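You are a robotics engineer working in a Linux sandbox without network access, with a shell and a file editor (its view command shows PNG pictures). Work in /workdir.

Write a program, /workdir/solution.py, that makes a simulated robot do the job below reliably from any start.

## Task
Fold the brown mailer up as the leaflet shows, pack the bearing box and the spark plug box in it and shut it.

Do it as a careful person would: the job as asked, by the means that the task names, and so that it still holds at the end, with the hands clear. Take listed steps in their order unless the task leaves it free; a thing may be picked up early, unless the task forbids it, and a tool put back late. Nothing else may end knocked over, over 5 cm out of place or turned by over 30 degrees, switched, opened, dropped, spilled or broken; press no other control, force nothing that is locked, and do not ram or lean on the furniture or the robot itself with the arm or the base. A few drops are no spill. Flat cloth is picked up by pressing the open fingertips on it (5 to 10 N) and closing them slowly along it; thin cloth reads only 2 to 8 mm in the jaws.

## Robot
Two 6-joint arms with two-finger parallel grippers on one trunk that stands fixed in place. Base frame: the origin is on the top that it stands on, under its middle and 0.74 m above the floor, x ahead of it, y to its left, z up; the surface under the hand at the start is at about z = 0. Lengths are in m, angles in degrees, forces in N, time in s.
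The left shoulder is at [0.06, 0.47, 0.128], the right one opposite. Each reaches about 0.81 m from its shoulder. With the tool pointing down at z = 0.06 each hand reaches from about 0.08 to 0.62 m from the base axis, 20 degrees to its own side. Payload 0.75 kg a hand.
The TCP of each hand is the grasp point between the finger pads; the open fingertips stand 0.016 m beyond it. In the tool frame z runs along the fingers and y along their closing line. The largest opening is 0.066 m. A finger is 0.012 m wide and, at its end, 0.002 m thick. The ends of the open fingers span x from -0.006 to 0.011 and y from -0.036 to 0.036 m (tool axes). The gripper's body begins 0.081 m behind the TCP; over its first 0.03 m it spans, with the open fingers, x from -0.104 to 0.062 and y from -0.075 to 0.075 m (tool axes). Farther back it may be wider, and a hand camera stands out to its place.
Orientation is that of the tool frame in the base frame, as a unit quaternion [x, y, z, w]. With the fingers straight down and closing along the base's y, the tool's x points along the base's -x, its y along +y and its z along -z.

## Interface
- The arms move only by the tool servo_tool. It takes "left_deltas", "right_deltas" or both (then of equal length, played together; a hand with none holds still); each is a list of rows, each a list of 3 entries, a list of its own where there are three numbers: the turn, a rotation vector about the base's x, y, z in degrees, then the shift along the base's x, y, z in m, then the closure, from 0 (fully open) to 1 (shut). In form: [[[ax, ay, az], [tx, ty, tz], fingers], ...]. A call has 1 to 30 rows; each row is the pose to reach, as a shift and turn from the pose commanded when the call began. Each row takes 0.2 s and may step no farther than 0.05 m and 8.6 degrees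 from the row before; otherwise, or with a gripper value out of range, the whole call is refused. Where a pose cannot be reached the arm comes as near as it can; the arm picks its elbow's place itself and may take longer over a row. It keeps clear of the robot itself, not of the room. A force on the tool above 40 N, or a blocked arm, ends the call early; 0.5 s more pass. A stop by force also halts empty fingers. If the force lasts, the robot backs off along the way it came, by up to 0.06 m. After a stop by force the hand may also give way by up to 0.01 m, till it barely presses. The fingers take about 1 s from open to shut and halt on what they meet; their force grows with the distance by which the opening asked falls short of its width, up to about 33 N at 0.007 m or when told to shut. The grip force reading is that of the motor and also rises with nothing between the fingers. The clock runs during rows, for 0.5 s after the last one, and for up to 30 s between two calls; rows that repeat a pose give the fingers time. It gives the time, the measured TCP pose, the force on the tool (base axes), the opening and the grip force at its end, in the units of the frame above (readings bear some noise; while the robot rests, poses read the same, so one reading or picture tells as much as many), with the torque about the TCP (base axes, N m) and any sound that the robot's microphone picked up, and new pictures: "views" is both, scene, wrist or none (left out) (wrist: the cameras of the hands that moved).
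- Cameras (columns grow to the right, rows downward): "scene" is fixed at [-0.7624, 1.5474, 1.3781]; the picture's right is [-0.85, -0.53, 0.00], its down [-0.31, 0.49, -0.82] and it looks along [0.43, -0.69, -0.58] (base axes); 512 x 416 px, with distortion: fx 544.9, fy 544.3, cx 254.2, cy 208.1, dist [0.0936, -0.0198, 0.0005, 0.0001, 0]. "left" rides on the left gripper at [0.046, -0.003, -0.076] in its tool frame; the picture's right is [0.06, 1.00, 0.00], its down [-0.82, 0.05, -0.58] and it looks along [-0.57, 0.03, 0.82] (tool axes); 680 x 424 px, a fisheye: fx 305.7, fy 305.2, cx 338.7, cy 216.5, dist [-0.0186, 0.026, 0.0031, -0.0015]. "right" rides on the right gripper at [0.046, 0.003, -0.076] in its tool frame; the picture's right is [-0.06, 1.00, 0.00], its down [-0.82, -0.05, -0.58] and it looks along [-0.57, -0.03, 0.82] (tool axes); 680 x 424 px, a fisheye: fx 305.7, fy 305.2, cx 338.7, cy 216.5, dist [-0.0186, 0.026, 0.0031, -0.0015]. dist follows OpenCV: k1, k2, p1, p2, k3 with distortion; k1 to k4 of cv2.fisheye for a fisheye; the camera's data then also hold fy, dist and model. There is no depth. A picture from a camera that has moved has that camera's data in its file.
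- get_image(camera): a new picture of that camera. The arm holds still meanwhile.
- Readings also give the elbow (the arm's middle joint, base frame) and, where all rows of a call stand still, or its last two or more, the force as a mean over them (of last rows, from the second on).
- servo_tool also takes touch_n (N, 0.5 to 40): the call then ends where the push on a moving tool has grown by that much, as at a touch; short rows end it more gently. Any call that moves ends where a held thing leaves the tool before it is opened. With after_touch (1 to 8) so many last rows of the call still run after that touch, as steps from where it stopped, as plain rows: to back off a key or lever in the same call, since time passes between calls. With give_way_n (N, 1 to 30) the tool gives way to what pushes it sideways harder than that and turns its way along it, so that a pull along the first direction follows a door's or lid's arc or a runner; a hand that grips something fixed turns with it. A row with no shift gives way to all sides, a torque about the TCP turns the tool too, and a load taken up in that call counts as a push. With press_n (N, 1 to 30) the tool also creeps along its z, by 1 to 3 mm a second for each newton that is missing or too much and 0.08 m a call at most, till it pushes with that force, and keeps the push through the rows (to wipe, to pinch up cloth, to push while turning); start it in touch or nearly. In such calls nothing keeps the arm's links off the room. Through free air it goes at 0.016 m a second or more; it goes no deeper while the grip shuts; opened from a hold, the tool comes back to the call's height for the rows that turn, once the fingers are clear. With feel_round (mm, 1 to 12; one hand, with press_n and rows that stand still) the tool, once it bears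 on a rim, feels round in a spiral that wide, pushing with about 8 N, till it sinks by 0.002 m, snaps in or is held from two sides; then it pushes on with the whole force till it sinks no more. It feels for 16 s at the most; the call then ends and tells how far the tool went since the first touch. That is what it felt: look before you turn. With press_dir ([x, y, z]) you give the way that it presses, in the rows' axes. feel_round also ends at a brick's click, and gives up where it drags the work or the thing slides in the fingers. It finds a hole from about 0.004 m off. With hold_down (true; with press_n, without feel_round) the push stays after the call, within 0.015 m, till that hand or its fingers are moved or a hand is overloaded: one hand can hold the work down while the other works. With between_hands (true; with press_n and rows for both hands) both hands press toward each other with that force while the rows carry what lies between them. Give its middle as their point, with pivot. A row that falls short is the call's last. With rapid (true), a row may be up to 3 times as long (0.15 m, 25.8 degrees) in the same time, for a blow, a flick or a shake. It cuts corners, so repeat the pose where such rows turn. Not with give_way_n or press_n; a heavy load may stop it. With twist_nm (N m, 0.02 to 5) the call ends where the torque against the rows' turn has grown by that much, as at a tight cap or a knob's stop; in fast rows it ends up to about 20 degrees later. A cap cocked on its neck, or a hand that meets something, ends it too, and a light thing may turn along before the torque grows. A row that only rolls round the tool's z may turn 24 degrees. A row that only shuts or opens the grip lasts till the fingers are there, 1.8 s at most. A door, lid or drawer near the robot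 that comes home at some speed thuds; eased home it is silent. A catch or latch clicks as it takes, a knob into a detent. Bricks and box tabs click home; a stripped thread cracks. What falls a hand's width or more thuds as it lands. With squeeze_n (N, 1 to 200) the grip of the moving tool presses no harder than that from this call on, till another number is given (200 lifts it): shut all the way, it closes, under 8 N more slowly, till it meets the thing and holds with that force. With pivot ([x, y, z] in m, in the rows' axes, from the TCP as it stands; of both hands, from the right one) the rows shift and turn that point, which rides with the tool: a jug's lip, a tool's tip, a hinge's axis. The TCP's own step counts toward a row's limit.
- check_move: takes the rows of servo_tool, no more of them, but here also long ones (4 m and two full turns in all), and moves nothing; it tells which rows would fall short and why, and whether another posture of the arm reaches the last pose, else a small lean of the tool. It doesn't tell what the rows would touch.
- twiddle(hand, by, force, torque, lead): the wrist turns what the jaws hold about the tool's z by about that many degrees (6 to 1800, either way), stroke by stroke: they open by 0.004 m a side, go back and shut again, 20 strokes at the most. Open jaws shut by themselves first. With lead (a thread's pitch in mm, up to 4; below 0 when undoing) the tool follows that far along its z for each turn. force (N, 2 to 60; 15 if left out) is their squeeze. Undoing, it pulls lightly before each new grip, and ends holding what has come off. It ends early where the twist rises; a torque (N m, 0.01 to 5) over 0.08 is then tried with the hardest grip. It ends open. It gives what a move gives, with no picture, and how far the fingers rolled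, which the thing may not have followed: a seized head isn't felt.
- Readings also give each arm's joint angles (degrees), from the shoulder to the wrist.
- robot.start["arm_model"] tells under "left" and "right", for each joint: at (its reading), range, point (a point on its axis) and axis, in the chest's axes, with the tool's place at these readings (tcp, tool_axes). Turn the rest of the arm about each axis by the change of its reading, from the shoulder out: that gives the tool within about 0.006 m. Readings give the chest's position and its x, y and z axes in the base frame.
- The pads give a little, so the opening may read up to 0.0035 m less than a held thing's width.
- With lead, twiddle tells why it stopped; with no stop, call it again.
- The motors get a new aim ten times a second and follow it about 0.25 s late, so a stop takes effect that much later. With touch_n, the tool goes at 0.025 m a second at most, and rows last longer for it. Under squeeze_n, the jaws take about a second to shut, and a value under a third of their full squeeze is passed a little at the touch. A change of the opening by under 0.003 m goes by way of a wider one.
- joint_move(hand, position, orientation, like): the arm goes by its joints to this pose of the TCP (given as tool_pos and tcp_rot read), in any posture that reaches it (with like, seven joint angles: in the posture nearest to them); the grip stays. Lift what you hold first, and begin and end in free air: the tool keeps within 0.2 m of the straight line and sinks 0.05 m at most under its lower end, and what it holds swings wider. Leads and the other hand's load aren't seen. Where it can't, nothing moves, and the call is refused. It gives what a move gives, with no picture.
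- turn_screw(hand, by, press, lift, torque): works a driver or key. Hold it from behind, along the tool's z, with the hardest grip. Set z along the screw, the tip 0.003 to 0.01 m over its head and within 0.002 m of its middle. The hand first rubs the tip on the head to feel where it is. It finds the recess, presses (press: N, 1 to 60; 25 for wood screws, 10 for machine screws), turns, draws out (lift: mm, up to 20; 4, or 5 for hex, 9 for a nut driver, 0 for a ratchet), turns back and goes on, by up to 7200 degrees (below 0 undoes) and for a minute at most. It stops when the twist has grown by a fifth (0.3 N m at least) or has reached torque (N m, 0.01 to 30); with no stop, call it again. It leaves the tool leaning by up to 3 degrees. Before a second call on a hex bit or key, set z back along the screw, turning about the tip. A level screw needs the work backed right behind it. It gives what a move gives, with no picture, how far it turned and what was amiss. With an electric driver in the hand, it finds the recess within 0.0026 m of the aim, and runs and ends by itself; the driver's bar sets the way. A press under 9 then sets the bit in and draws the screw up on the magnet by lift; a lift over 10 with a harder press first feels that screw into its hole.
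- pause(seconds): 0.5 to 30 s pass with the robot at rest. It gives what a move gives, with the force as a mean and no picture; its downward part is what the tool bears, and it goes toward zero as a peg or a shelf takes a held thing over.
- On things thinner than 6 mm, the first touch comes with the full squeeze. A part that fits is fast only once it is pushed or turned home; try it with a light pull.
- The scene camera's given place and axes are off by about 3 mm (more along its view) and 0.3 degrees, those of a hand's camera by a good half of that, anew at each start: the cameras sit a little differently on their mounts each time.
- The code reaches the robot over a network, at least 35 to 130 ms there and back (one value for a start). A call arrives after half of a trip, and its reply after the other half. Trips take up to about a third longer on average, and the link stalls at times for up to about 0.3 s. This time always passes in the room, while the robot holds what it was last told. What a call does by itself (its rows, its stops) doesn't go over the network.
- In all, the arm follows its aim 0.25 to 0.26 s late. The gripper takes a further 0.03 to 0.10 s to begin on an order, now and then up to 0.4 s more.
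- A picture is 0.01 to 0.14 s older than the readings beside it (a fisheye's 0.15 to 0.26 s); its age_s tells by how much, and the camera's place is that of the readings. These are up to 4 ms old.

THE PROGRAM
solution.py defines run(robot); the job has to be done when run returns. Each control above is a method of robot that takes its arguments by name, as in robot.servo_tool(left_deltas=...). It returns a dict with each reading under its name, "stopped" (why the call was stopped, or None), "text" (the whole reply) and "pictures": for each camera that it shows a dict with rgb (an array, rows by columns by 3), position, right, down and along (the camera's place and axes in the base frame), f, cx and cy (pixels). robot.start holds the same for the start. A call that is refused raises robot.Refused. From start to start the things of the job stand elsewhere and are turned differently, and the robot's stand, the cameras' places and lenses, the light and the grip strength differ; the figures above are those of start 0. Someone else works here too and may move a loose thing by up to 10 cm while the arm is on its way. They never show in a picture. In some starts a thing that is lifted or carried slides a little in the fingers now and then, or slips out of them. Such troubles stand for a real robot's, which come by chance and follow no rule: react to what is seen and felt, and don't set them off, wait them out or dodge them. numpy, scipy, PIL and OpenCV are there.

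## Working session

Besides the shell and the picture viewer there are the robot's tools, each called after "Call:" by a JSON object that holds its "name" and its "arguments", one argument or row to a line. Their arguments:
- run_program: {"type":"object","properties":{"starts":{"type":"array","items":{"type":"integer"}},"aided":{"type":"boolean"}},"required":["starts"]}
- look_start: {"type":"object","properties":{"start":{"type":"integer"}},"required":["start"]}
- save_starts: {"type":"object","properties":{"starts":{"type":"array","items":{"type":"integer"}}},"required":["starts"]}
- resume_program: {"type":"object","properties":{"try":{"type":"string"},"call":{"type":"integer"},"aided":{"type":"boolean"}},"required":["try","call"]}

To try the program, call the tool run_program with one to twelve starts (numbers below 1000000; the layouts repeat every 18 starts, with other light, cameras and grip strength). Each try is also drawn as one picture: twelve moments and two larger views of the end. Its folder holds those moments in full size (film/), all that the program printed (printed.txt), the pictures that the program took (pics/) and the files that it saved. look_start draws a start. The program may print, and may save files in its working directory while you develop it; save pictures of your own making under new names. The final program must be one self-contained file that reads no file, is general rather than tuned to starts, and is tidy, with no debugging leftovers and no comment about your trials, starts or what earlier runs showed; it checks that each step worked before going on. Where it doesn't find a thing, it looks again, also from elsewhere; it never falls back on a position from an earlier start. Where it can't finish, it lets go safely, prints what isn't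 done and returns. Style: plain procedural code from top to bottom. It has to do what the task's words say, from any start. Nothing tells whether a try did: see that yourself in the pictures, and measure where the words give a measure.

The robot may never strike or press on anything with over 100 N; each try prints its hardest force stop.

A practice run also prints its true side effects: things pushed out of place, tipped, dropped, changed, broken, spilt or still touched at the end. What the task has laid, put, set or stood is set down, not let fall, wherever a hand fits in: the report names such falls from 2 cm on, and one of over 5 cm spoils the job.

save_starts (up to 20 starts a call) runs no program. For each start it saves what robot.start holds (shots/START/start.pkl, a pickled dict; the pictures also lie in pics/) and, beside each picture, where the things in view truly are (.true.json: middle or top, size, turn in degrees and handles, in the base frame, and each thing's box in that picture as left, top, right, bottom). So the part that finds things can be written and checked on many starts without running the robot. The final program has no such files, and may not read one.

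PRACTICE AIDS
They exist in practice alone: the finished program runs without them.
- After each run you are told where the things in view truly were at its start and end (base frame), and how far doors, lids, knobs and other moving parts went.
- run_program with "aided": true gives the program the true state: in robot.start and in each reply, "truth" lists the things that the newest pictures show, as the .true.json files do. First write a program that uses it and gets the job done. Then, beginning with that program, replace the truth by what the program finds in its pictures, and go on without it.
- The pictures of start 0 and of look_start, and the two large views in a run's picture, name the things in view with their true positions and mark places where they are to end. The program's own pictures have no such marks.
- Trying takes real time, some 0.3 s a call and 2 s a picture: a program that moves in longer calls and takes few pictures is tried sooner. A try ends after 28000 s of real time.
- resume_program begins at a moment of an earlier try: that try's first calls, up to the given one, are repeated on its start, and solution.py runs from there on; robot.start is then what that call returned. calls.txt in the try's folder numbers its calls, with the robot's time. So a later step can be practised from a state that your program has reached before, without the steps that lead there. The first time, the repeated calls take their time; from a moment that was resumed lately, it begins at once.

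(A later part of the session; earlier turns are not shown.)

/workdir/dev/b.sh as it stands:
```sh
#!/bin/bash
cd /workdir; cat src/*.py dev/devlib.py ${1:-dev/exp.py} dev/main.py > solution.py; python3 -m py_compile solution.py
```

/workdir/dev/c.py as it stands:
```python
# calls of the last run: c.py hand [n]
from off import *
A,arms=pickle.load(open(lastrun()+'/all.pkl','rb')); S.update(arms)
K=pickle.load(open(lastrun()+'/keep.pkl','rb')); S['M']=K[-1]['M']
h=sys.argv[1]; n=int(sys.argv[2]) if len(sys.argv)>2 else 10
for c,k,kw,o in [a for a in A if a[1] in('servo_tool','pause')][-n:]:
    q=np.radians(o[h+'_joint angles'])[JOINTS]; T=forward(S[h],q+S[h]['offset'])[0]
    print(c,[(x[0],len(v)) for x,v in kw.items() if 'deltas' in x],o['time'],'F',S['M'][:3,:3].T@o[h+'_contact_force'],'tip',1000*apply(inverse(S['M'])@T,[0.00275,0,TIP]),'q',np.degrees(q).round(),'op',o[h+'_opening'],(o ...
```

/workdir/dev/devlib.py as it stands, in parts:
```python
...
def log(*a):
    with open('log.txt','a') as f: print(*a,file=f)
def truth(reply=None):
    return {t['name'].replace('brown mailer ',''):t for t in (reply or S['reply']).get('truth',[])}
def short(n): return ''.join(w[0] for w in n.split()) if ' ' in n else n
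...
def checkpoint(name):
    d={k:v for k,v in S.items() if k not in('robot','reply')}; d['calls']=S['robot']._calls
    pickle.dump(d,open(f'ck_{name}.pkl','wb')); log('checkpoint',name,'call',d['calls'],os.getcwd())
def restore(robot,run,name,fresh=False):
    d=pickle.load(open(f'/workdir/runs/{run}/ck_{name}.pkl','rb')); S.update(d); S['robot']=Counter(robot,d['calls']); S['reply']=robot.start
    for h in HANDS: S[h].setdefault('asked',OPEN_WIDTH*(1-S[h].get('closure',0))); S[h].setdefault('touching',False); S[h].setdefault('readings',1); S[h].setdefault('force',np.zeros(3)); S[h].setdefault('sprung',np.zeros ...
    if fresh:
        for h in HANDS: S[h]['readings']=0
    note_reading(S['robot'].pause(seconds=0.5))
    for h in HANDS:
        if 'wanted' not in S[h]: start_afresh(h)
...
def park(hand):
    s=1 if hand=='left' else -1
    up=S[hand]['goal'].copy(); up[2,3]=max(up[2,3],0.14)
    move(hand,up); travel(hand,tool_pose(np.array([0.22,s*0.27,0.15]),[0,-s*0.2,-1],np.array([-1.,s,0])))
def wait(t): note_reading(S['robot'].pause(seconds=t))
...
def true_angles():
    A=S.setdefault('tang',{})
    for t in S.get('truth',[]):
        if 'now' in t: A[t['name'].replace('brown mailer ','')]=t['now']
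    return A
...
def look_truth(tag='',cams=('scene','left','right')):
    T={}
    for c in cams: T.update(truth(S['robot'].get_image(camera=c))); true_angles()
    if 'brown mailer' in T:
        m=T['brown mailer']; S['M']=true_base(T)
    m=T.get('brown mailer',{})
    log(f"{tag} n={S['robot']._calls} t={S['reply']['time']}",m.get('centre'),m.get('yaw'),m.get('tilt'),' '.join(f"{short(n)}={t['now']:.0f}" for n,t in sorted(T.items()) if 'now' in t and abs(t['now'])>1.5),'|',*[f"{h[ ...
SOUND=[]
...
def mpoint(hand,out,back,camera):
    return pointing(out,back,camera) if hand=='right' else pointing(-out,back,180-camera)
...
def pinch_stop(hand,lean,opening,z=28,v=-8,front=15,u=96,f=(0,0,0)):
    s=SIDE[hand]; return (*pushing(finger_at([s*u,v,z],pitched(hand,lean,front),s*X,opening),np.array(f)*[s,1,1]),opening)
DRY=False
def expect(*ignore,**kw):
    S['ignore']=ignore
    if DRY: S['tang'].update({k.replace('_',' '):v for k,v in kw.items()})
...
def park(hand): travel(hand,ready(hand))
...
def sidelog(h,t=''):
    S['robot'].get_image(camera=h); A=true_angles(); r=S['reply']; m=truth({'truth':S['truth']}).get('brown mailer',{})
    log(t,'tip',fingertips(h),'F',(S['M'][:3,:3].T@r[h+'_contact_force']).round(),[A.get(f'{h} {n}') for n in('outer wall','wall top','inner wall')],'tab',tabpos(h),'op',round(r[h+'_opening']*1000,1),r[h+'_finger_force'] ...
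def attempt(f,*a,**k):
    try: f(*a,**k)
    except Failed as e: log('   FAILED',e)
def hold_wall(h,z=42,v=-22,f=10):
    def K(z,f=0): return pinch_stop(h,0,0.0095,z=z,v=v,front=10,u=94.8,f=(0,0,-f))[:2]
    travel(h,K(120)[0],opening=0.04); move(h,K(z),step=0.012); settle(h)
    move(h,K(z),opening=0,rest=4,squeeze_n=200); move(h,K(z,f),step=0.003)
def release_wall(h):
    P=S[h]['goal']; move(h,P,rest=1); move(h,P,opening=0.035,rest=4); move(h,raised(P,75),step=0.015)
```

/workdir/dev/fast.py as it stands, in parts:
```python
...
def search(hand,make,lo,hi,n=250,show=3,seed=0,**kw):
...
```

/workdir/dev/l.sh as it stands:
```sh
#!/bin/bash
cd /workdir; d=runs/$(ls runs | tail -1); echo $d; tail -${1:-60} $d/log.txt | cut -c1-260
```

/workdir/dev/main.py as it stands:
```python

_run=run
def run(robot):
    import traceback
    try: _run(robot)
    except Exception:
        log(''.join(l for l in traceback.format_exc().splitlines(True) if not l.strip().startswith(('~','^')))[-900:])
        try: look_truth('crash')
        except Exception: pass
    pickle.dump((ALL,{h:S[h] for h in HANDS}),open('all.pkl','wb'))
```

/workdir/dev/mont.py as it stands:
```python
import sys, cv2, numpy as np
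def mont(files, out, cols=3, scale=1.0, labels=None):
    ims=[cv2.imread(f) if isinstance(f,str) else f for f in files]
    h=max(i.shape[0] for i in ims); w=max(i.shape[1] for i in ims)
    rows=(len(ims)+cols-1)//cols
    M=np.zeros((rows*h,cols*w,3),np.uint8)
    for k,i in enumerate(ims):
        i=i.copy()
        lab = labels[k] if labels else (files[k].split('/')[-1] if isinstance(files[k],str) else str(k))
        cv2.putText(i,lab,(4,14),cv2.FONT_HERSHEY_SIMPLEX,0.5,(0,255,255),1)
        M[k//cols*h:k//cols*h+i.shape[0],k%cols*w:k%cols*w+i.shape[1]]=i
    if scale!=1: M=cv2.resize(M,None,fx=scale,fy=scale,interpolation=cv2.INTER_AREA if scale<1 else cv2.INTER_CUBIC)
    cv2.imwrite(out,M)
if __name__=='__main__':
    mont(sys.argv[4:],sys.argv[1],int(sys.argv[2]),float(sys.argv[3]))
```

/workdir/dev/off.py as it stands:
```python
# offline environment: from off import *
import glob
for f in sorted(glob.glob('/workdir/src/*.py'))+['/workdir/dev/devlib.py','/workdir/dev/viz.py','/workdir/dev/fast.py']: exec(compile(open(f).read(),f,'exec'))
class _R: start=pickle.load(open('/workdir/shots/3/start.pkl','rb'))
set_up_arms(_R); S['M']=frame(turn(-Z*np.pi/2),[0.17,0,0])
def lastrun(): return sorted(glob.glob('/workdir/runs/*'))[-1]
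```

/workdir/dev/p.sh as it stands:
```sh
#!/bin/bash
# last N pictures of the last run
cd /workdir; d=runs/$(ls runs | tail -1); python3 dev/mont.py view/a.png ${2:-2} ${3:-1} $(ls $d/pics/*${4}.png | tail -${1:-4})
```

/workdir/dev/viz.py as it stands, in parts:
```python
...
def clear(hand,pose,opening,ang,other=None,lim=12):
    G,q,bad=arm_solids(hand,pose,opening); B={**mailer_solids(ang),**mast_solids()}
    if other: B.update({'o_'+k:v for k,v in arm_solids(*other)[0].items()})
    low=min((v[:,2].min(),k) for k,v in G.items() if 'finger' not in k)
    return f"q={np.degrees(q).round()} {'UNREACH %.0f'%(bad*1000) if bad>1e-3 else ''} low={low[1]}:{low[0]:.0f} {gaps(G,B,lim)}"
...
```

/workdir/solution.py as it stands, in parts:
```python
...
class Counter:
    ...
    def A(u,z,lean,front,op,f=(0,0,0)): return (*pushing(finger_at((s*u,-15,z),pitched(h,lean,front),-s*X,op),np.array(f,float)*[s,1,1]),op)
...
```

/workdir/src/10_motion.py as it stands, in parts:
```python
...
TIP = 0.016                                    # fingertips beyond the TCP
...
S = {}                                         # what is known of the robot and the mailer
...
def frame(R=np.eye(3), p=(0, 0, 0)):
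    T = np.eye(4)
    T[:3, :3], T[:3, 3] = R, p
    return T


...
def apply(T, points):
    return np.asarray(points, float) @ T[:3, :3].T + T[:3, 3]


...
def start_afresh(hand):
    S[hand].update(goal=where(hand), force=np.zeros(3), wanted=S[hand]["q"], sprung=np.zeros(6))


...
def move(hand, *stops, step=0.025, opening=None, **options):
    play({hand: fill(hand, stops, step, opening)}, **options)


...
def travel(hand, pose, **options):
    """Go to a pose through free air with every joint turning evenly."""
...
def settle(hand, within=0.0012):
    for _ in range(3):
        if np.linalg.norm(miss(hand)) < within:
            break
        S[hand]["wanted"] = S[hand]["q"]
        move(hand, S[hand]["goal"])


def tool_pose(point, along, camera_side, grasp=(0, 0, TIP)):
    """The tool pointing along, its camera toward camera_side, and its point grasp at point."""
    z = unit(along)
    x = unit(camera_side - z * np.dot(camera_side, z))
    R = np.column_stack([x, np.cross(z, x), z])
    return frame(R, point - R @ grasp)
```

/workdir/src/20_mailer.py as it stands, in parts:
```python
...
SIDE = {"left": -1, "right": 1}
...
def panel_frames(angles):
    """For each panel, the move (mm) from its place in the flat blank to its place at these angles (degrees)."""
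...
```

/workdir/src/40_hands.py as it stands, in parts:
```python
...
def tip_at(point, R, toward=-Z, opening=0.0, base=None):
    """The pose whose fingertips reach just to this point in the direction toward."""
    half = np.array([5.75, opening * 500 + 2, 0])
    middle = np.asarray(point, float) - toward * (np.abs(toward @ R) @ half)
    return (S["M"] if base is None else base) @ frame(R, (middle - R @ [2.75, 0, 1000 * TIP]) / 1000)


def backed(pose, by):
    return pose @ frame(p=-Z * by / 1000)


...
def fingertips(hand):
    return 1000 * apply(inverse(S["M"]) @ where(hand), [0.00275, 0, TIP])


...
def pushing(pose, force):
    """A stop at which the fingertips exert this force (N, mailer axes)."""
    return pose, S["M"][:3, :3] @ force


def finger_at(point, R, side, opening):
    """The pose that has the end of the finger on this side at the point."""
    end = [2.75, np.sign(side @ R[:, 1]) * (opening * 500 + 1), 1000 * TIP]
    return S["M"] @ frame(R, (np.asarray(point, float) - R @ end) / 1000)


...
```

Call:
{"name": "resume_program", "arguments": {
  "try": "runs/056_start7",
  "call": 530,
  "aided": true
}}

```text
start 7: the program ran to its end; ended at 1035 s after 80 calls; force stops 0; side effects: none; picture: runs/057_start7/film.png
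truly, at the start (base frame, m): brown mailer middle [0.175, 0.055, 0.002], turned 107.0 degrees; bearing box middle [0.296, 0.347, 0.009], turned -43.0 degrees; brown mailer inside top [0.171, 0.053, 0.003], turned 107.0 degrees; spark plug box middle [0.167, -0.367, 0.011], turned 121.0 degrees; brown mailer left front ear middle [0.291, -0.03, 0.002], turned to -0.0 degrees (shut 90.0, open 0.0); brown mailer left wall top middle [0.222, -0.098, 0.002], turned to 0.0 degrees (shut 90.0, open 0.0); brown mailer left inner wall middle [0.232, -0.131, 0.002], turned to 0.0 degrees (shut 90.0, open 0.0); brown mailer left outer wall middle [0.211, -0.065, 0.002], turned to -0.0 degrees (shut 90.0, open 0.0); brown mailer right front ear middle [0.224, 0.19, 0.002], turned to -0.0 degrees (shut 90.0, open 0.0); brown mailer front wall middle [0.259, 0.08, 0.002], turned to 0.0 degrees (shut 90.0, open 0.0); brown mailer left back ear middle [0.126, -0.081, 0.002], turned to 0.0 degrees (shut 90.0, open 0.0); brown mailer right wall top middle [0.128, 0.207, 0.002], turned to 0.0 degrees (shut 90.0, open 0.0); brown mailer right outer wall middle [0.138, 0.174, 0.002], turned to -0.0 degrees (shut 90.0, open 0.0); brown mailer right inner wall middle [0.118, 0.24, 0.002], turned to 0.0 degrees (shut 90.0, open 0.0); brown mailer back wall middle [0.09, 0.029, 0.002], turned to -0.0 degrees (shut 90.0, open 0.0); brown mailer left lid wing middle [0.038, -0.097, 0.002], turned to 0.0 degrees (shut 90.0, open 0.0)
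truly, at the end (base frame, m): brown mailer middle [0.259, 0.007, 0.002], turned -95.0 degrees; bearing box middle [0.296, 0.347, 0.009], turned -43.0 degrees; spark plug box middle [0.167, -0.367, 0.011], turned 121.0 degrees; brown mailer right lid wing middle [0.307, -0.102, 0.119], turned to 0.7 degrees (shut 90.0, open 0.0); brown mailer left lid wing middle [0.322, 0.108, 0.119], turned to 6.1 degrees (shut 90.0, open 0.0); brown mailer left wall top middle [0.266, 0.097, 0.065], turned to 77.4 degrees (shut 90.0, open 0.0); brown mailer left outer wall middle [0.266, 0.101, 0.033], turned to 89.6 degrees (shut 90.0, open 0.0); brown mailer left inner wall middle [0.266, 0.094, 0.035], turned to 101.8 degrees (shut 90.0, open 0.0); brown mailer right outer wall middle [0.251, -0.086, 0.033], turned to 89.5 degrees (shut 90.0, open 0.0); brown mailer right inner wall middle [0.252, -0.079, 0.034], turned to 94.7 degrees (shut 90.0, open 0.0); brown mailer tuck flap middle [0.308, 0.003, 0.201], turned to -0.4 degrees (shut 90.0, open 0.0); brown mailer lid middle [0.316, 0.003, 0.119], turned to 11.2 degrees (shut 90.0, open 0.0); brown mailer front wall middle [0.2, 0.012, 0.033], turned to 85.5 degrees (shut 90.0, open 0.0); brown mailer back wall middle [0.318, 0.003, 0.033], turned to 84.4 degrees (shut 90.0, open 0.0)
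truly, parts that move: brown mailer left front ear turns from 90 (shut) to 0 (open) degrees: -0 at the start, -0 to 105 on the way, 89.5 at the end; brown mailer left wall top turns from 90 (shut) to 0 (open) degrees: 0 at the start, 0 to 92.1 on the way, 77.4 at the end; brown mailer left inner wall turns from 90 (shut) to 0 (open) degrees: 0 at the start, -0.1 to 109.7 on the way, 101.8 at the end; brown mailer left outer wall turns from 90 (shut) to 0 (open) degrees: -0 at the start, -0 to 91.1 on the way, 89.6 at the end; brown mailer right front ear turns from 90 (shut) to 0 (open) degrees: -0 at the start, -0 to 90 on the way, 89.5 at the end; brown mailer front wall turns from 90 (shut) to 0 (open) degrees: 0 at the start, 0 to 85.5 on the way, 85.5 at the end; brown mailer left back ear turns from 90 (shut) to 0 (open) degrees: 0 at the start, 0 to 99.2 on the way, 89.5 at the end; brown mailer right wall top turns from 90 (shut) to 0 (open) degrees: 0 at the start, 0 to 85.7 on the way, 84.6 at the end
```

```bash
cd /workdir; dev/l.sh; dev/p.sh 3 3 0.7
```

```text
runs/057_start7
start n=534 t=896.6 [0.253, 0.006, 0.002] -94.0 0 bw=84 fw=84 lfe=100 llw=7 lid=12 rbe=89 rfe=89 riw=94 row=90 rwt=85 | l:[ 0.3 -1.1  1.4] r:[ 0.5 -0.5 -1.9]
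held n=541 t=907.1 [0.254, 0.006, 0.002] -94.0 0 bw=84 fw=84 lbe=82 lfe=100 lid=12 rbe=90 riw=95 row=90 rwt=85 | l:[ 0.3 -1.1  1.4] r:[ 0.  -0.9  0.1]
lifted tip [-217.7   -2.    31.6] F [ 1. -0. -2.] [3.7, 0.9, 1.0] tab [226.54, 12.34] op 30.0 0.0 [0.254, 0.005, 0.002] -94.0
 tip [-196.1   -0.6   12.3] F [-2.  0. -2.] [7.6, 1.9, 1.7] tab [225.14, 23.36] op 30.0 0.7 [0.254, 0.005, 0.002] -94.0
 tip [-76.6  -0.1 106. ] F [-2. -0. -2.] [90.4, 5.9, 4.3] tab [80.37, 134.07] op 30.3 0.2 [0.255, 0.005, 0.003] -95.0
raised tip [-196.8    4.   112.4] F [ 4.  7. -0.] [90.4, 1.4, 1.4] tab [89.08, 135.1] op 30.0 0.1 [0.255, 0.005, 0.002] -95.0
checkpoint r call 557 /workdir/runs/057_start7
 tip [-122.3  -14.2   81.8] F [ 1.  3. -0.] [80.4, 10.1, 19.9] tab [81.51, 130.32] op 40.0 0.1 [0.255, 0.005, 0.002] -95.0
 tip [-101.8  -15.3   78.5] F [2. 2. 2.] [91.1, 17.0, 25.7] tab [45.79, 117.1] op 39.6 0.0 [0.255, 0.005, 0.002] -95.0
 tip [-96.2 -15.5  71.3] F [-1.  3.  2.] [91.1, 30.0, 36.7] tab [29.46, 94.5] op 40.0 0.2 [0.255, 0.005, 0.002] -94.0
 tip [-96.2 -15.8  59.8] F [2. 4. 4.] [87.4, 68.1, 35.6] tab [27.27, 55.01] op 40.3 0.7 [0.255, 0.005, 0.002] -94.0
 tip [-95.  -16.3  55.6] F [ 3.  1. 13.] [89.1, 72.4, 40.1] tab [28.43, 43.2] op 40.7 2.6 [0.255, 0.005, 0.002] -94.0
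 tip [-102.1  -17.1   37.8] F [7. 3. 5.] [89.0, 92.1, 71.1] tab [68.0, 3.61] op 41.1 3.2 [0.255, 0.005, 0.002] -94.0
 tip [-87.2 -15.3  24.1] F [6. 2. 2.] [88.5, 89.0, 61.2] tab [54.91, 10.26] op 40.0 0.4 [0.255, 0.006, 0.002] -94.0
checkpoint p call 576 /workdir/runs/057_start7
 tip [-80.5 -16.3  11.3] F [1. 1. 3.] [88.8, 90.7, 65.6] tab [60.86, 6.68] op 34.0 0.1 [0.255, 0.006, 0.002] -94.0
   FAILED stopped in row 4 (left hand): the held thing left the tool; the commanded pose is now the measured one
0.026 tip [-85.6 -16.1  10.2] F [3. 1. 0.] [88.9, 82.1, 83.2] tab [70.32, 4.18] op 26.3 0.4 [0.255, 0.005, 0.002] -95.0
   FAILED stopped in row 6 (left hand): the held thing left the tool; the commanded pose is now the measured one
0.02 tip [-85.3 -14.9  12.1] F [-1. -1.  1.] [90.0, 79.8, 87.5] tab [72.48, 3.48] op 21.8 6.9 [0.256, 0.005, 0.002] -95.0
   FAILED stopped in row 3 (left hand): the held thing left the tool; the commanded pose is now the measured one
0.015 tip [-89.4 -13.3  12.2] F [ 1. -1. -0.] [89.8, 69.5, 109.3] tab [85.51, 3.16] op 15.2 0.1 [0.257, 0.003, 0.002] -95.0
0.011 tip [-90.  -16.9  11.1] F [-2. -3. -6.] [89.9, 69.3, 109.5] tab [85.51, 3.17] op 11.5 0.8 [0.256, 0.003, 0.002] -95.0
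up tip [-89.1 -15.9  25.2] F [ 5.  2. -2.] [89.9, 69.4, 109.3] tab [85.4, 3.16] op 22.6 0.1 [0.257, 0.003, 0.002] -95.0
pinch tip [-89.4 -15.5  25.3] F [ 1.  1. -1.] [89.9, 69.3, 109.6] tab [85.62, 3.16] op 10.0 3.2 [0.257, 0.003, 0.002] -95.0
down tip [-90.9 -18.5  13.8] F [3. 1. 3.] [89.9, 69.3, 109.7] tab [85.73, 3.16] op 10.0 3.9 [0.256, 0.004, 0.002] -94.0
up tip [-89.2 -15.3  25. ] F [ 2.  1. -2.] [89.9, 69.3, 109.6] tab [85.62, 3.16] op 21.8 0.0 [0.256, 0.004, 0.002] -94.0
pinch tip [-89.8 -15.1  25.3] F [3. 1. 0.] [90.2, 70.9, 109.2] tab [86.89, 2.94] op 8.5 22.1 [0.256, 0.003, 0.002] -94.0
down tip [-89.9 -15.1  24.6] F [-3. -1. 15.] [89.9, 77.2, 103.1] tab [86.91, 2.24] op 8.5 22.9 [0.256, 0.003, 0.002] -94.0
free n=610 t=1035.2 [0.259, 0.007, 0.002] -95.0 0 bw=84 fw=86 lbe=90 lfe=90 liw=102 llw=6 low=90 lwt=77 lid=11 rbe=90 rfe=90 riw=95 row=90 rwt=85 | l:[0.2 0.6 1.3] r:[3.2 2.4 6.2]
checkpoint c call 610 /workdir/runs/057_start7
```

```bash
cd /workdir; python3 dev/c.py left 24 | cut -c1-170; grep -n "" runs/057_start7/calls.txt | sed -n '586,596p'
```

```text
570 [('l', 6)] 973.5 F [ 2.7  0.8 13.2] tip [-93.2 -23.1  55.5] q [  66.    7.  114.   -7.   43. -109.] op 0.0407 
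572 [('l', 6)] 975.4 F [7.1 2.8 5.2] tip [-100.4  -23.8   37.7] q [  65.    8.  116.   -8.   42. -109.] op 0.0411 
574 [] 979.0 F [6.5 3.3 6.3] tip [-100.1  -24.2   37.7] q [  66.    8.  116.   -8.   42. -109.] op 0.0411 
575 [('l', 11)] 981.8 F [5.9 2.4 2. ] tip [-85.6 -22.   23.7] q [  66.   12.  114.   -9.   39. -107.] op 0.04 
577 [('l', 9)] 984.8 F [0.8 0.9 3.3] tip [-78.7 -22.9  11.2] q [  68.   21.  101.  -11.   57. -107.] op 0.034 
579 [('l', 6)] 986.1 F [2.9 0.6 0.2] tip [-84.  -22.4  10. ] q [  69.   22.  100.  -12.   61. -106.] op 0.0263 stopped in row 4 (left hand): 
581 [('l', 6)] 988.3 F [-1.2 -0.7  1.4] tip [-83.8 -21.4  12. ] q [  69.   22.   99.  -12.   61. -106.] op 0.0218 stopped in row 6 (left hand): 
583 [('l', 5)] 989.5 F [ 1.1 -0.7 -0.2] tip [-87.6 -19.7  12.2] q [  68.   22.  100.  -12.   61. -106.] op 0.0152 stopped in row 3 (left hand): 
585 [('l', 5)] 991.2 F [-1.7 -2.8 -5.6] tip [-88.1 -23.2  11. ] q [  68.   21.  102.  -12.   58. -107.] op 0.0115 
587 [('l', 6)] 993.0 F [-3.  -2.1 -3.1] tip [-86.5 -21.3  15.6] q [  68.   19.  104.  -11.   56. -107.] op 0.0226 
588 [('l', 5)] 994.6 F [ 5.  2. -2.] tip [-87.1 -22.4  25.3] q [  68.   18.  103.  -10.   58. -108.] op 0.0226 
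590 [('l', 11)] 997.5 F [ 1.1  0.7 -0.7] tip [-87.5 -21.8  25.3] q [  68.   18.  103.  -10.   58. -108.] op 0.01 
592 [('l', 14)] 1000.9 F [2.9 0.6 3.4] tip [-89.1 -25.2  13.5] q [  68.   19.  104.  -10.   57. -107.] op 0.01 
594 [('l', 9)] 1003.4 F [-0.3  0.2 -0.9] tip [-86.5 -21.6  15. ] q [  68.   19.  103.  -11.   56. -107.] op 0.0218 
595 [('l', 5)] 1005.0 F [ 2.2  1.  -1.5] tip [-87.5 -22.1  24.8] q [  68.   18.  102.  -10.   58. -107.] op 0.0218 
597 [('l', 11)] 1007.9 F [2.6 0.6 0.5] tip [-87.9 -21.8  25.2] q [  68.   18.  102.  -10.   59. -108.] op 0.0085 
599 [('l', 14)] 1011.4 F [-3.4 -1.3 15.1] tip [-88.1 -21.7  24.7] q [  68.   18.  103.  -11.   58. -108.] op 0.0085 
601 [('l', 10)] 1014.0 F [ 1.3  1.  -1.1] tip [-86.6 -21.2  20.2] q [  68.   19.  103.  -11.   57. -107.] op 0.0226 
602 [('l', 10)] 1016.6 F [ 0.1  1.3 -3.6] tip [-86.3 -21.7  95.7] q [  68.   13.   96.  -10.   71. -110.] op 0.0226 
603 [('r', 7)] 1018.6 F [-0.1  0.8 -3.2] tip [-85.8 -21.4  97. ] q [  68.   13.   96.  -10.   71. -110.] op 0.0226 
604 [('r', 7)] 1020.5 F [ 1.2  0.4 -2.3] tip [-86.1 -21.6  97. ] q [  68.   13.   96.  -10.   71. -110.] op 0.0226 
605 [('r', 7)] 1022.5 F [ 1.6  1.  -1.8] tip [-86.1 -21.6  97. ] q [  68.   13.   96.  -10.   71. -110.] op 0.0226 
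606 [('l', 30)] 1029.2 F [2.3 1.1 0. ] tip [-261.5  -64.2  149.8] q [ 45. -23. 125.   6.  73.   2.] op 0.0226 
607 [('r', 27)] 1035.2 F [ 1.   0.3 -0.4] tip [-260.7  -63.8  150.9] q [ 45. -23. 124.   6.  73.   2.] op 0.0226 
586:586 991.2 s get_image
587:587 993.0 s servo_tool
588:588 994.6 s servo_tool
589:589 994.7 s get_image
590:590 997.5 s servo_tool
591:591 997.5 s get_image
592:592 1000.9 s servo_tool
593:593 1001.0 s get_image
594:594 1003.4 s servo_tool
595:595 1005.0 s servo_tool
596:596 1005.1 s get_image
```

View /workdir/view/a.png

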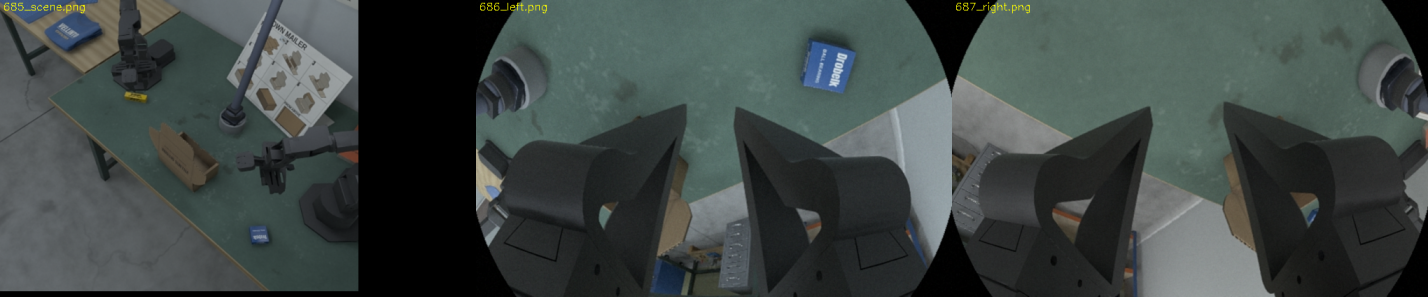

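```bash
cd /workdir; cp dev/exp.py dev/side_exp.py; cat >> dev/devlib.py <<'E'
def refresh(h,asked):
    S[h].update(asked=asked,touching=False,readings=0); wait(0.5); start_afresh(h)
E
cat > dev/exp.py <<'E'
def run(robot):
    restore(robot,'057_start7','p',False); S['robot']._calls=590
    h='left'; s=-1; o='right'; refresh(h,0.022)
    W=lambda t='': DRY or sidelog(h,t)
    def K(z,f=0): return pinch_stop(h,0,0.0095,z=z,v=-15,front=8,u=94.8,f=(0,0,-f))[:2]
    for op in (0.008,0.007,0.008,0.006):
        attempt(move,h,K(30),opening=0.02,rest=2,step=0.005)
        attempt(move,h,K(30),opening=op,rest=4); W(op)
        attempt(move,h,K(30,10),K(26,18),step=0.001,rest=3); W('down')
    attempt(move,h,K(26),opening=0.022,rest=4); W()
    move(h,K(100),step=0.01)
    R=mpoint(h,15,-14,150)
    def at(z,f=0,u=86): return pushing(tip_at((u*s,-20,z),R),-Z*f)
    move(h,at(100)[0],opening=0); move(h,at(76),step=0.008); settle(h)
    move(h,at(68,3),at(67,20),step=0.002,rest=4); W('press')
    move(h,at(70),at(80),step=0.003); W()
    move(h,at(130),step=0.015); release_wall(o); park(h); park(o); look_truth('free'); checkpoint('c')
E
dev/b.sh
```

```text
(no output)
```

Call:
{"name": "resume_program", "arguments": {
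  "try": "runs/057_start7",
  "call": 589,
  "aided": true
}}

```text
start 7: the program ran to its end; ended at 1069 s after 41 calls; force stops 0; side effects: none; picture: runs/058_start7/film.png
truly, at the start (base frame, m): brown mailer middle [0.175, 0.055, 0.002], turned 107.0 degrees; bearing box middle [0.296, 0.347, 0.009], turned -43.0 degrees; brown mailer inside top [0.171, 0.053, 0.003], turned 107.0 degrees; spark plug box middle [0.167, -0.367, 0.011], turned 121.0 degrees; brown mailer left front ear middle [0.291, -0.03, 0.002], turned to -0.0 degrees (shut 90.0, open 0.0); brown mailer left wall top middle [0.222, -0.098, 0.002], turned to 0.0 degrees (shut 90.0, open 0.0); brown mailer left inner wall middle [0.232, -0.131, 0.002], turned to 0.0 degrees (shut 90.0, open 0.0); brown mailer left outer wall middle [0.211, -0.065, 0.002], turned to -0.0 degrees (shut 90.0, open 0.0); brown mailer right front ear middle [0.224, 0.19, 0.002], turned to -0.0 degrees (shut 90.0, open 0.0); brown mailer front wall middle [0.259, 0.08, 0.002], turned to 0.0 degrees (shut 90.0, open 0.0); brown mailer left back ear middle [0.126, -0.081, 0.002], turned to 0.0 degrees (shut 90.0, open 0.0); brown mailer right wall top middle [0.128, 0.207, 0.002], turned to 0.0 degrees (shut 90.0, open 0.0); brown mailer right outer wall middle [0.138, 0.174, 0.002], turned to -0.0 degrees (shut 90.0, open 0.0); brown mailer right inner wall middle [0.118, 0.24, 0.002], turned to 0.0 degrees (shut 90.0, open 0.0); brown mailer back wall middle [0.09, 0.029, 0.002], turned to -0.0 degrees (shut 90.0, open 0.0); brown mailer left lid wing middle [0.038, -0.097, 0.002], turned to 0.0 degrees (shut 90.0, open 0.0)
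truly, at the end (base frame, m): brown mailer middle [0.258, 0.008, 0.002], turned -94.0 degrees; bearing box middle [0.296, 0.347, 0.009], turned -43.0 degrees; spark plug box middle [0.167, -0.367, 0.011], turned 121.0 degrees; brown mailer right lid wing middle [0.307, -0.101, 0.119], turned to 0.7 degrees (shut 90.0, open 0.0); brown mailer left lid wing middle [0.321, 0.109, 0.119], turned to 6.1 degrees (shut 90.0, open 0.0); brown mailer left wall top middle [0.265, 0.098, 0.065], turned to 81.1 degrees (shut 90.0, open 0.0); brown mailer left front ear middle [0.231, 0.101, 0.034], turned to 89.5 degrees (shut 90.0, open 0.0); brown mailer left outer wall middle [0.265, 0.101, 0.033], turned to 89.6 degrees (shut 90.0, open 0.0); brown mailer left inner wall middle [0.265, 0.094, 0.035], turned to 98.1 degrees (shut 90.0, open 0.0); brown mailer right outer wall middle [0.251, -0.085, 0.033], turned to 89.5 degrees (shut 90.0, open 0.0); brown mailer right inner wall middle [0.252, -0.078, 0.034], turned to 95.3 degrees (shut 90.0, open 0.0); brown mailer tuck flap middle [0.308, 0.004, 0.201], turned to -0.3 degrees (shut 90.0, open 0.0); brown mailer lid middle [0.315, 0.004, 0.119], turned to 11.1 degrees (shut 90.0, open 0.0); brown mailer front wall middle [0.199, 0.013, 0.033], turned to 85.4 degrees (shut 90.0, open 0.0); brown mailer back wall middle [0.318, 0.004, 0.033], turned to 84.4 degrees (shut 90.0, open 0.0)
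truly, parts that move: brown mailer left front ear turns from 90 (shut) to 0 (open) degrees: -0 at the start, -0 to 105 on the way, 89.5 at the end; brown mailer left wall top turns from 90 (shut) to 0 (open) degrees: 0 at the start, 0 to 92.1 on the way, 81.1 at the end; brown mailer left inner wall turns from 90 (shut) to 0 (open) degrees: 0 at the start, 0 to 110.2 on the way, 98.1 at the end; brown mailer left outer wall turns from 90 (shut) to 0 (open) degrees: -0 at the start, -0 to 91.1 on the way, 89.6 at the end; brown mailer right front ear turns from 90 (shut) to 0 (open) degrees: -0 at the start, -0 to 90 on the way, 89.5 at the end; brown mailer front wall turns from 90 (shut) to 0 (open) degrees: 0 at the start, 0 to 85.5 on the way, 85.4 at the end; brown mailer left back ear turns from 90 (shut) to 0 (open) degrees: 0 at the start, 0 to 99.2 on the way, 89.5 at the end; brown mailer right wall top turns from 90 (shut) to 0 (open) degrees: 0 at the start, 0 to 85.4 on the way, 84 at the end
```

```bash
cd /workdir; dev/l.sh
```

```text
runs/058_start7
0.008 tip [-89.6 -15.8  27. ] F [ 4.  3. -0.] [90.1, 69.8, 110.2] tab [86.82, 3.07] op 8.5 13.2 [0.257, 0.003, 0.002] -95.0
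down tip [-89.9 -15.9  24.3] F [-1. -0. 15.] [89.7, 80.5, 99.9] tab [86.94, 1.87] op 8.9 14.8 [0.257, 0.003, 0.002] -95.0 heard:click, click
0.007 tip [-89.1 -14.6  26.6] F [4. 2. 1.] [90.2, 80.9, 99.5] tab [86.93, 1.77] op 8.5 19.6 [0.257, 0.003, 0.002] -95.0
down tip [-89.6 -14.8  25.4] F [ 1.  3. 17.] [89.9, 81.0, 99.4] tab [86.93, 1.79] op 8.5 19.3 [0.257, 0.003, 0.002] -94.0
0.008 tip [-89.2 -14.4  27.7] F [ 2.  2. -0.] [90.2, 81.2, 99.2] tab [86.93, 1.73] op 9.2 6.0 [0.256, 0.003, 0.002] -94.0
down tip [-92.1 -18.7  15.6] F [-1. -2.  5.] [89.6, 81.2, 99.2] tab [86.93, 1.8] op 9.2 6.7 [0.255, 0.005, 0.002] -94.0
0.006 tip [-89.4 -14.2  27.5] F [-1.  2. -0.] [90.2, 81.0, 99.3] tab [86.82, 1.76] op 8.5 19.7 [0.256, 0.003, 0.002] -94.0
down tip [-90.  -14.   26.5] F [-3. -0. 16.] [89.9, 81.1, 99.2] tab [86.82, 1.78] op 8.5 19.6 [0.256, 0.003, 0.002] -94.0
 tip [-87.9 -13.9  25.6] F [ 2.  2. -4.] [89.6, 81.1, 98.1] tab [85.59, 1.83] op 21.5 0.0 [0.256, 0.003, 0.002] -94.0
press tip [-90.3 -21.1  64.9] F [ 1.  3. 20.] [89.6, 81.1, 98.1] tab [85.59, 1.83] op 0.0 24.9 [0.256, 0.003, 0.002] -94.0
 tip [-86.2 -19.7  80.6] F [ 3.  3. -3.] [89.6, 81.1, 98.1] tab [85.59, 1.83] op 0.0 25.0 [0.256, 0.003, 0.002] -94.0
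free n=630 t=1069.2 [0.258, 0.008, 0.002] -94.0 0 bw=84 fw=85 lbe=90 lfe=90 liw=98 llw=6 low=90 lwt=81 lid=11 rbe=90 rfe=90 riw=95 row=90 rwt=84 | l:[ 0.1 -0.2  0.4] r:[2.4 2.  7. ]
checkpoint c call 630 /workdir/runs/058_start7
```

```bash
cd /workdir/dev; python3 - <<'E'
from off import *
m=_R.start['arm_model']['right'] if '_R' in dir() else pickle.load(open('/workdir/shots/3/start.pkl','rb'))['arm_model']['right']
print(m['range']); print(m['point']); print(m['axis']); print(m['tcp'],m['at'])
E
tail -1 ../runs/058_start7/calls.txt; ls /workdir/view
```

```text
[[-175.0, 175.0], [-104.0, 70.0], [0.0, 0.0], [2.0, 178.0], [-175.0, 175.0], [-105.0, 126.0], [-175.0, 175.0]]
[[0.06, -0.47, -0.048], [0.06, -0.47, 0.0], [0.06, -0.47, 0.0], [0.1466, -0.3601, 0.272], [0.2704, -0.2031, 0.2769], [0.3323, -0.1245, 0.2794], [0.3315, -0.1255, 0.1746]]
[[0.0, 0.0, 1.0], [-0.7854, 0.619, 0.0], [0.0, 0.0, 0.0], [-0.7854, 0.619, 0.0], [0.6188, 0.7852, 0.0245], [-0.7854, 0.619, 0.0003], [-0.0076, -0.0091, -0.9999]]
[0.3308, -0.1264, 0.0796] [51.76, 16.0, 0.0, 72.59, 0.02, 92.08, 51.61]
630 1069.4 s get_image
a.png
b.png
c.png
```

```bash
cd /workdir; cat >> dev/devlib.py <<'E'
def on_panel(name,angles,point,along,camera):
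    T=panel_frames(angles)[name]; R=T[:3,:3]@tool_pose(np.zeros(3),along,np.array(camera,float))[:3,:3]
    return S['M']@frame(R,(apply(T,point)-R@[2.75,0,1000*TIP])/1000)
def tuck_pose(h,A,a,u,beta,cam,d=18):
    s=SIDE[h]; b=np.radians(beta)
    return on_panel('tuck flap',{**A,'tuck flap':a},(s*u,229.2+d,1.5),[-s*np.sin(b),-np.cos(b),0],[s*cam,0,0])
def wing_pose(h,A,a,R,op,spot=(116,165),off=0):
    s=SIDE[h]; n=f'{h} lid wing'; T=panel_frames({**A,n:a})[n]
    return finger_at(apply(T,[s*spot[0],spot[1],-off-3]),R,-Y,op)
E
cd dev; cat > t17.py <<'E'
from off import *
S.update({k:v for k,v in pickle.load(open('/workdir/runs/058_start7/ck_c.pkl','rb')).items()}); A=dict(S['tang']); print(A)
hold=lambda h:pinch_stop(h,0,0.0095,z=42,v=-22,front=10,u=94.8)[0]
h='right'
for cam in (1,-1):
    search(h,lambda u,b:[(tuck_pose(h,A,a,u,b,cam),0.004,{**{k:v for k,v in A.items()},'tuck flap':-60},hold('left'),0.009) for a in (0,30,60,85,110)],[10,0],[55,55],n=30,show=2)
A['tuck flap']=60
for c in (0,180):
  def mk(o,b,cc):
    R=mpoint(h,o,b,c+cc)
    return [(wing_pose(h,A,a,R,0.064),0.064,{**A,'right lid wing':a+6},hold('left'),0.009) for a in (-10,20,50,80,110,130)]
  search(h,mk,[30,-35,-30],[75,35,30],n=70,show=3)
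E
time python3 t17.py
```

```text
{'right front ear': 89.5, 'left inner wall': 98.1, 'right wall top': 84.0, 'right inner wall': 95.3, 'right outer wall': 89.5, 'left wall top': 81.1, 'left outer wall': 89.6, 'front wall': 85.4, 'left back ear': 89.5, 'right back ear': 89.5, 'left front ear': 89.5, 'left lid wing': 6.1, 'back wall': 84.4, 'tuck flap': -0.3, 'lid': 11.1, 'right lid wing': 0.7}
1.6 bracket/wrist* [18. 21.] [ 60.  17.  74.   5.  68. -28.] [  83.   38.  108. -124.   97.   50.]
1.4 rail/right inner wall [19. 22.] [ 60.  16.  76.   5.  66. -29.] [  83.   37.  109. -125.   96.   50.]
-208.4 reach [10.  0.] [ 64.  36.  41.  -5. 101. 157.] [  85.   48.   86. -109.  107.  174.]
-211.0 reach [11.  1.] [ 64.  34.  43.  -5.  99. 157.] [  85.   48.   88. -110.  107.  174.]
6.3 root+1/lid [47. 33. 24.] [  31.   21.   97.   56.   70. -100.] [ 40.  22.  97.  59.  63. -95.]
6.1 finger+1/right lid wing [44. 34. 30.] [  32.   23.   94.   53.   72. -102.] [ 40.  24.  93.  55.  66. -98.]
6.0 finger+1/right lid wing [45. 34. 29.] [  32.   22.   95.   54.   72. -103.] [ 40.  23.  94.  56.  66. -98.]
4.5 finger-1/right lid wing [38. 25. 19.] [34. 19. 96. 47. 67. 92.] [42. 21. 95. 48. 61. 98.]
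3.6 root-1/right lid wing [34. 23. 17.] [35. 19. 94. 42. 68. 99.] [ 43.  21.  93.  43.  63. 105.]
3.3 finger-1/right lid wing [35. 22. 15.] [35. 18. 96. 43. 66. 99.] [ 43.  20.  95.  44.  61. 106.]
real	0m5.648s
user	0m10.726s
sys	0m0.426s
```

```bash
cd /workdir; cat > dev/exp.py <<'E'
def wlog(h,t=''):
    if DRY: return
    S['robot'].get_image(camera='scene'); true_angles(); S['robot'].get_image(camera=h); A=true_angles(); r=S['reply']; m=truth({'truth':S['truth']}).get('brown mailer',{})
    log(t,'tip',fingertips(h),'F',(S['M'][:3,:3].T@r[h+'_contact_force']).round(),{short(n):A.get(n) for n in('front wall','back wall','lid','tuck flap','left lid wing','right lid wing')},'op',round(r[h+'_opening']*1000,1),r[h+'_finger_force'],m.get('centre'),m.get('yaw'),*SOUND); SOUND.clear()
def bend_tuck(h):
    A=dict(true_angles()); W=lambda t='': wlog(h,t); l0=A['lid']
    def at(a,d=18): return tuck_pose(h,{**A,'lid':l0-10*a/100},a,35,22,1,d)
    travel(h,backed(at(0),70),opening=0.04); move(h,at(0),step=0.012); settle(h); W('on')
    expect('tuck')
    move(h,at(0),opening=0.004,rest=4); W('shut')
    for seg in ((15,30),(45,60),(75,90,100)): move(h,*[at(a) for a in seg],step=0.01); W(seg)
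    wait(5); move(h,at(85),at(70),at(55),step=0.01); move(h,at(55),opening=0.03,rest=2); W('back')
    expect(tuck_flap=55); move(h,backed(at(55),60),step=0.015); W('off')
def bend_wing(h):
    A=dict(true_angles()); W=lambda t='': wlog(h,t); s=SIDE[h]; n=f'{h} lid wing'
    def R(a): t=np.clip(a/120,0,1); return mpoint(h,47+8*t,33*(1-t),24*(1-t))
    def at(a,f=3,off=0): return pushing(wing_pose(h,A,a,R(a),0.064,off=off),panel_frames({**A,n:a})[n][:3,2]*f)
    st=at(-5,0,15)
    travel(h,backed(st[0],70),opening=0.064); move(h,st,step=0.012); W('at'); expect(n)
    for seg in ((0,15,30),(45,60,75),(90,105,125)): move(h,*[at(a) for a in seg],step=0.006); W(seg)
    def pinch(op): return (finger_at(apply(panel_frames(A)['lid'],[s*48,163,-1]),R(120),Y,op),np.zeros(3),op)
    move(h,pinch(0.045),pinch(0.016),step=0.003,rest=4); W('pinch')
    wait(5); move(h,pinch(0.064),step=0.005,rest=3); W('open')
    expect(**{n:100}); move(h,backed(S[h]['goal'],90),step=0.012); W('off')
def run(robot):
    restore(robot,'058_start7','c',True); look_truth('start')
    expect('left'); hold_wall('left'); expect()
    bend_tuck('right'); checkpoint('t'); park('right'); bend_wing('right'); park('right'); expect('left');release_wall('left'); park('left'); look_truth('one'); checkpoint('w')
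    expect('right');hold_wall('right'); expect(); bend_wing('left'); park('left'); expect('right');release_wall('right'); park('right'); look_truth('two'); checkpoint('c')
E
sed -i 's/def hold_wall(h,z=42,v=-22,f=10):/def hold_wall(h,z=42,v=-22,f=10,front=18):/; s/z=z,v=v,front=10,u=94.8/z=z,v=v,front=front,u=94.8/' dev/devlib.py
cd dev && python3 dry.py | cut -c1-150 && cd .. && dev/b.sh
```

```text
r bend_tuck 11 bracket/*rail:-1@100 [  83   24  114 -112   78   50]
r bend_tuck 12 bracket/*rail:4@11 [ 79   9 104 -67  51  19]
r bend_tuck 13 finger+1/tf:8@25 [ 86   2 106 -63  58  17]
r bend_wing 22 finger-1/lid:6@73 root+1/tf:9@100 [  47    9  118   82   31 -106]
r bend_wing 23 finger-1/lid:6@100 [  50    7  121   85   29 -107]
r bend_wing 24 finger-1/lid:9@12 [ 41  -9 129  70  38 -95]
l release_wall 129 cam/tf:4@60 [  73    8  101  -18   66 -104]
r hold_wall 126 root-1/tf:5@91 [ 76  12  94 -19  71 -95]
r hold_wall 126 cam/tf:5@43 [ 76  18 102 -21  59 -90]
l bend_wing 22 finger+1/lid:6@73 root-1/tf:9@100 [  42   11  115   76   41 -107]
l bend_wing 23 finger+1/lid:6@100 [  45    8  119   78   39 -108]
l bend_wing 24 finger+1/lid:9@12 [  34   -4  124   67   50 -101]
r release_wall 129 cam/tf:5@60 [ 76  12  95 -19  71 -94]
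r park 115 root-1/tf:9@13 [ 45 -24 126   9  70  -2]
```

```bash
cd /workdir; sed -i 's/a,35,22,1,d)/a,45,26,1,d)/' dev/exp.py; sed -i 's/def hold_wall(h,z=42,v=-22,f=10,front=18):/def hold_wall(h,z=44,v=-28,f=10,front=20):/' dev/devlib.py
cd dev && python3 dry.py | cut -c1-150 && cd .. && dev/b.sh
```

```text
l hold_wall 126 finger+1/fw:6@100 [ 75  13 109 -24  53 -96]
l hold_wall 127 finger+1/fw:6@100 [ 75  13 109 -24  53 -96]
l hold_wall 127 finger+1/fw:6@25 [ 75  13 109 -24  53 -96]
r bend_tuck 11 bracket/*rail:4@88 [  82   21  119 -117   76   53]
r bend_tuck 12 bracket/*rail:4@11 [ 78   5 110 -71  45  23]
r bend_tuck 13 finger+1/tf:8@25 [ 85  -3 113 -66  53  20]
r bend_wing 22 finger-1/lid:6@73 root+1/tf:9@100 [  47    9  118   82   31 -106]
r bend_wing 23 finger-1/lid:6@100 [  50    7  121   85   29 -107]
r bend_wing 24 finger-1/lid:9@12 [ 41  -9 129  70  38 -95]
l release_wall 129 finger+1/fw:6@25 [ 75  13 109 -24  53 -96]
l release_wall 129 finger+1/fw:6@100 [ 75  13 109 -24  53 -96]
l release_wall 129 cam/tf:9@60 [  75    7  102  -21   66 -102]
r hold_wall 126 root-1/tf:9@91 [ 77  12  95 -21  71 -92]
r hold_wall 126 finger-1/fw:6@100 cam/tf:9@43 [ 78  17 103 -23  59 -87]
r hold_wall 127 finger-1/fw:6@100 [ 78  17 103 -23  59 -87]
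r hold_wall 127 finger-1/fw:6@25 [ 78  17 103 -23  59 -87]
l bend_wing 22 finger+1/lid:6@73 root-1/tf:9@100 [  42   11  115   76   41 -107]
l bend_wing 23 finger+1/lid:6@100 [  45    8  119   78   39 -108]
l bend_wing 24 finger+1/lid:9@12 [  34   -4  124   67   50 -101]
r release_wall 129 finger-1/fw:6@25 [ 78  17 103 -23  59 -87]
r release_wall 129 finger-1/fw:6@100 [ 78  17 103 -23  59 -87]
r release_wall 129 cam/tf:9@60 [ 78  12  95 -21  71 -92]
```

Call:
{"name": "resume_program", "arguments": {
  "try": "runs/058_start7",
  "call": 630,
  "aided": true
}}

```text
start 7: the program ran to its end; ended at 1107 s after 30 calls; force stops 0; side effects: mailer flap is still touched; mailer left side is still touched; mailer left inner is still touched; picture: runs/059_start7/film.png
truly, at the start (base frame, m): brown mailer middle [0.175, 0.055, 0.002], turned 107.0 degrees; bearing box middle [0.296, 0.347, 0.009], turned -43.0 degrees; brown mailer inside top [0.171, 0.053, 0.003], turned 107.0 degrees; spark plug box middle [0.167, -0.367, 0.011], turned 121.0 degrees; brown mailer left front ear middle [0.291, -0.03, 0.002], turned to -0.0 degrees (shut 90.0, open 0.0); brown mailer left wall top middle [0.222, -0.098, 0.002], turned to 0.0 degrees (shut 90.0, open 0.0); brown mailer left inner wall middle [0.232, -0.131, 0.002], turned to 0.0 degrees (shut 90.0, open 0.0); brown mailer left outer wall middle [0.211, -0.065, 0.002], turned to -0.0 degrees (shut 90.0, open 0.0); brown mailer right front ear middle [0.224, 0.19, 0.002], turned to -0.0 degrees (shut 90.0, open 0.0); brown mailer front wall middle [0.259, 0.08, 0.002], turned to 0.0 degrees (shut 90.0, open 0.0); brown mailer left back ear middle [0.126, -0.081, 0.002], turned to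 0.0 degrees (shut 90.0, open 0.0); brown mailer right wall top middle [0.128, 0.207, 0.002], turned to 0.0 degrees (shut 90.0, open 0.0); brown mailer right outer wall middle [0.138, 0.174, 0.002], turned to -0.0 degrees (shut 90.0, open 0.0); brown mailer right inner wall middle [0.118, 0.24, 0.002], turned to 0.0 degrees (shut 90.0, open 0.0); brown mailer back wall middle [0.09, 0.029, 0.002], turned to -0.0 degrees (shut 90.0, open 0.0); brown mailer left lid wing middle [0.038, -0.097, 0.002], turned to 0.0 degrees (shut 90.0, open 0.0)
truly, at the end (base frame, m): brown mailer middle [0.26, 0.004, 0.003], turned -93.0 degrees; bearing box middle [0.296, 0.347, 0.009], turned -43.0 degrees; brown mailer inside top [0.264, 0.004, 0.005], turned -93.0 degrees; spark plug box middle [0.167, -0.367, 0.011], turned 121.0 degrees; brown mailer left front ear middle [0.231, 0.097, 0.034], turned to 89.7 degrees (shut 90.0, open 0.0); brown mailer left wall top middle [0.265, 0.095, 0.066], turned to 81.1 degrees (shut 90.0, open 0.0); brown mailer left inner wall middle [0.265, 0.091, 0.035], turned to 99.3 degrees (shut 90.0, open 0.0); brown mailer left outer wall middle [0.265, 0.098, 0.034], turned to 90.1 degrees (shut 90.0, open 0.0); brown mailer tuck flap middle [0.291, 0.005, 0.178], turned to 81.8 degrees (shut 90.0, open 0.0); brown mailer left back ear middle [0.3, 0.093, 0.035], turned to 89.7 degrees (shut 90.0, open 0.0); brown mailer lid middle [0.321, 0.002, 0.121], turned to 8.6 degrees (shut 90.0, open 0.0); brown mailer right lid wing middle [0.314, -0.103, 0.123], turned to 0.7 degrees (shut 90.0, open 0.0); brown mailer front wall middle [0.201, 0.008, 0.034], turned to 85.4 degrees (shut 90.0, open 0.0); brown mailer left lid wing middle [0.325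, 0.107, 0.12], turned to 6.1 degrees (shut 90.0, open 0.0); brown mailer right wall top middle [0.255, -0.085, 0.068], turned to 84.0 degrees (shut 90.0, open 0.0); brown mailer back wall middle [0.32, 0.001, 0.035], turned to 83.6 degrees (shut 90.0, open 0.0)
truly, parts that move: brown mailer left front ear turns from 90 (shut) to 0 (open) degrees: -0 at the start, -0 to 89.8 on the way, 89.7 at the end; brown mailer left wall top turns from 90 (shut) to 0 (open) degrees: 0 at the start, 0 to 81.2 on the way, 81.1 at the end; brown mailer left inner wall turns from 90 (shut) to 0 (open) degrees: 0 at the start, 0 to 110.2 on the way, 99.3 at the end; brown mailer left outer wall turns from 90 (shut) to 0 (open) degrees: -0 at the start, -0 to 90.2 on the way, 90.1 at the end; brown mailer right front ear turns from 90 (shut) to 0 (open) degrees: -0 at the start, -0 to 89.9 on the way, 89.5 at the end; brown mailer front wall turns from 90 (shut) to 0 (open) degrees: 0 at the start, 0 to 85.5 on the way, 85.4 at the end; brown mailer left back ear turns from 90 (shut) to 0 (open) degrees: 0 at the start, 0 to 89.8 on the way, 89.7 at the end; brown mailer right wall top turns from 90 (shut) to 0 (open) degrees: 0 at the start, 0 to 85.4 on the way, 84 at the end
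```

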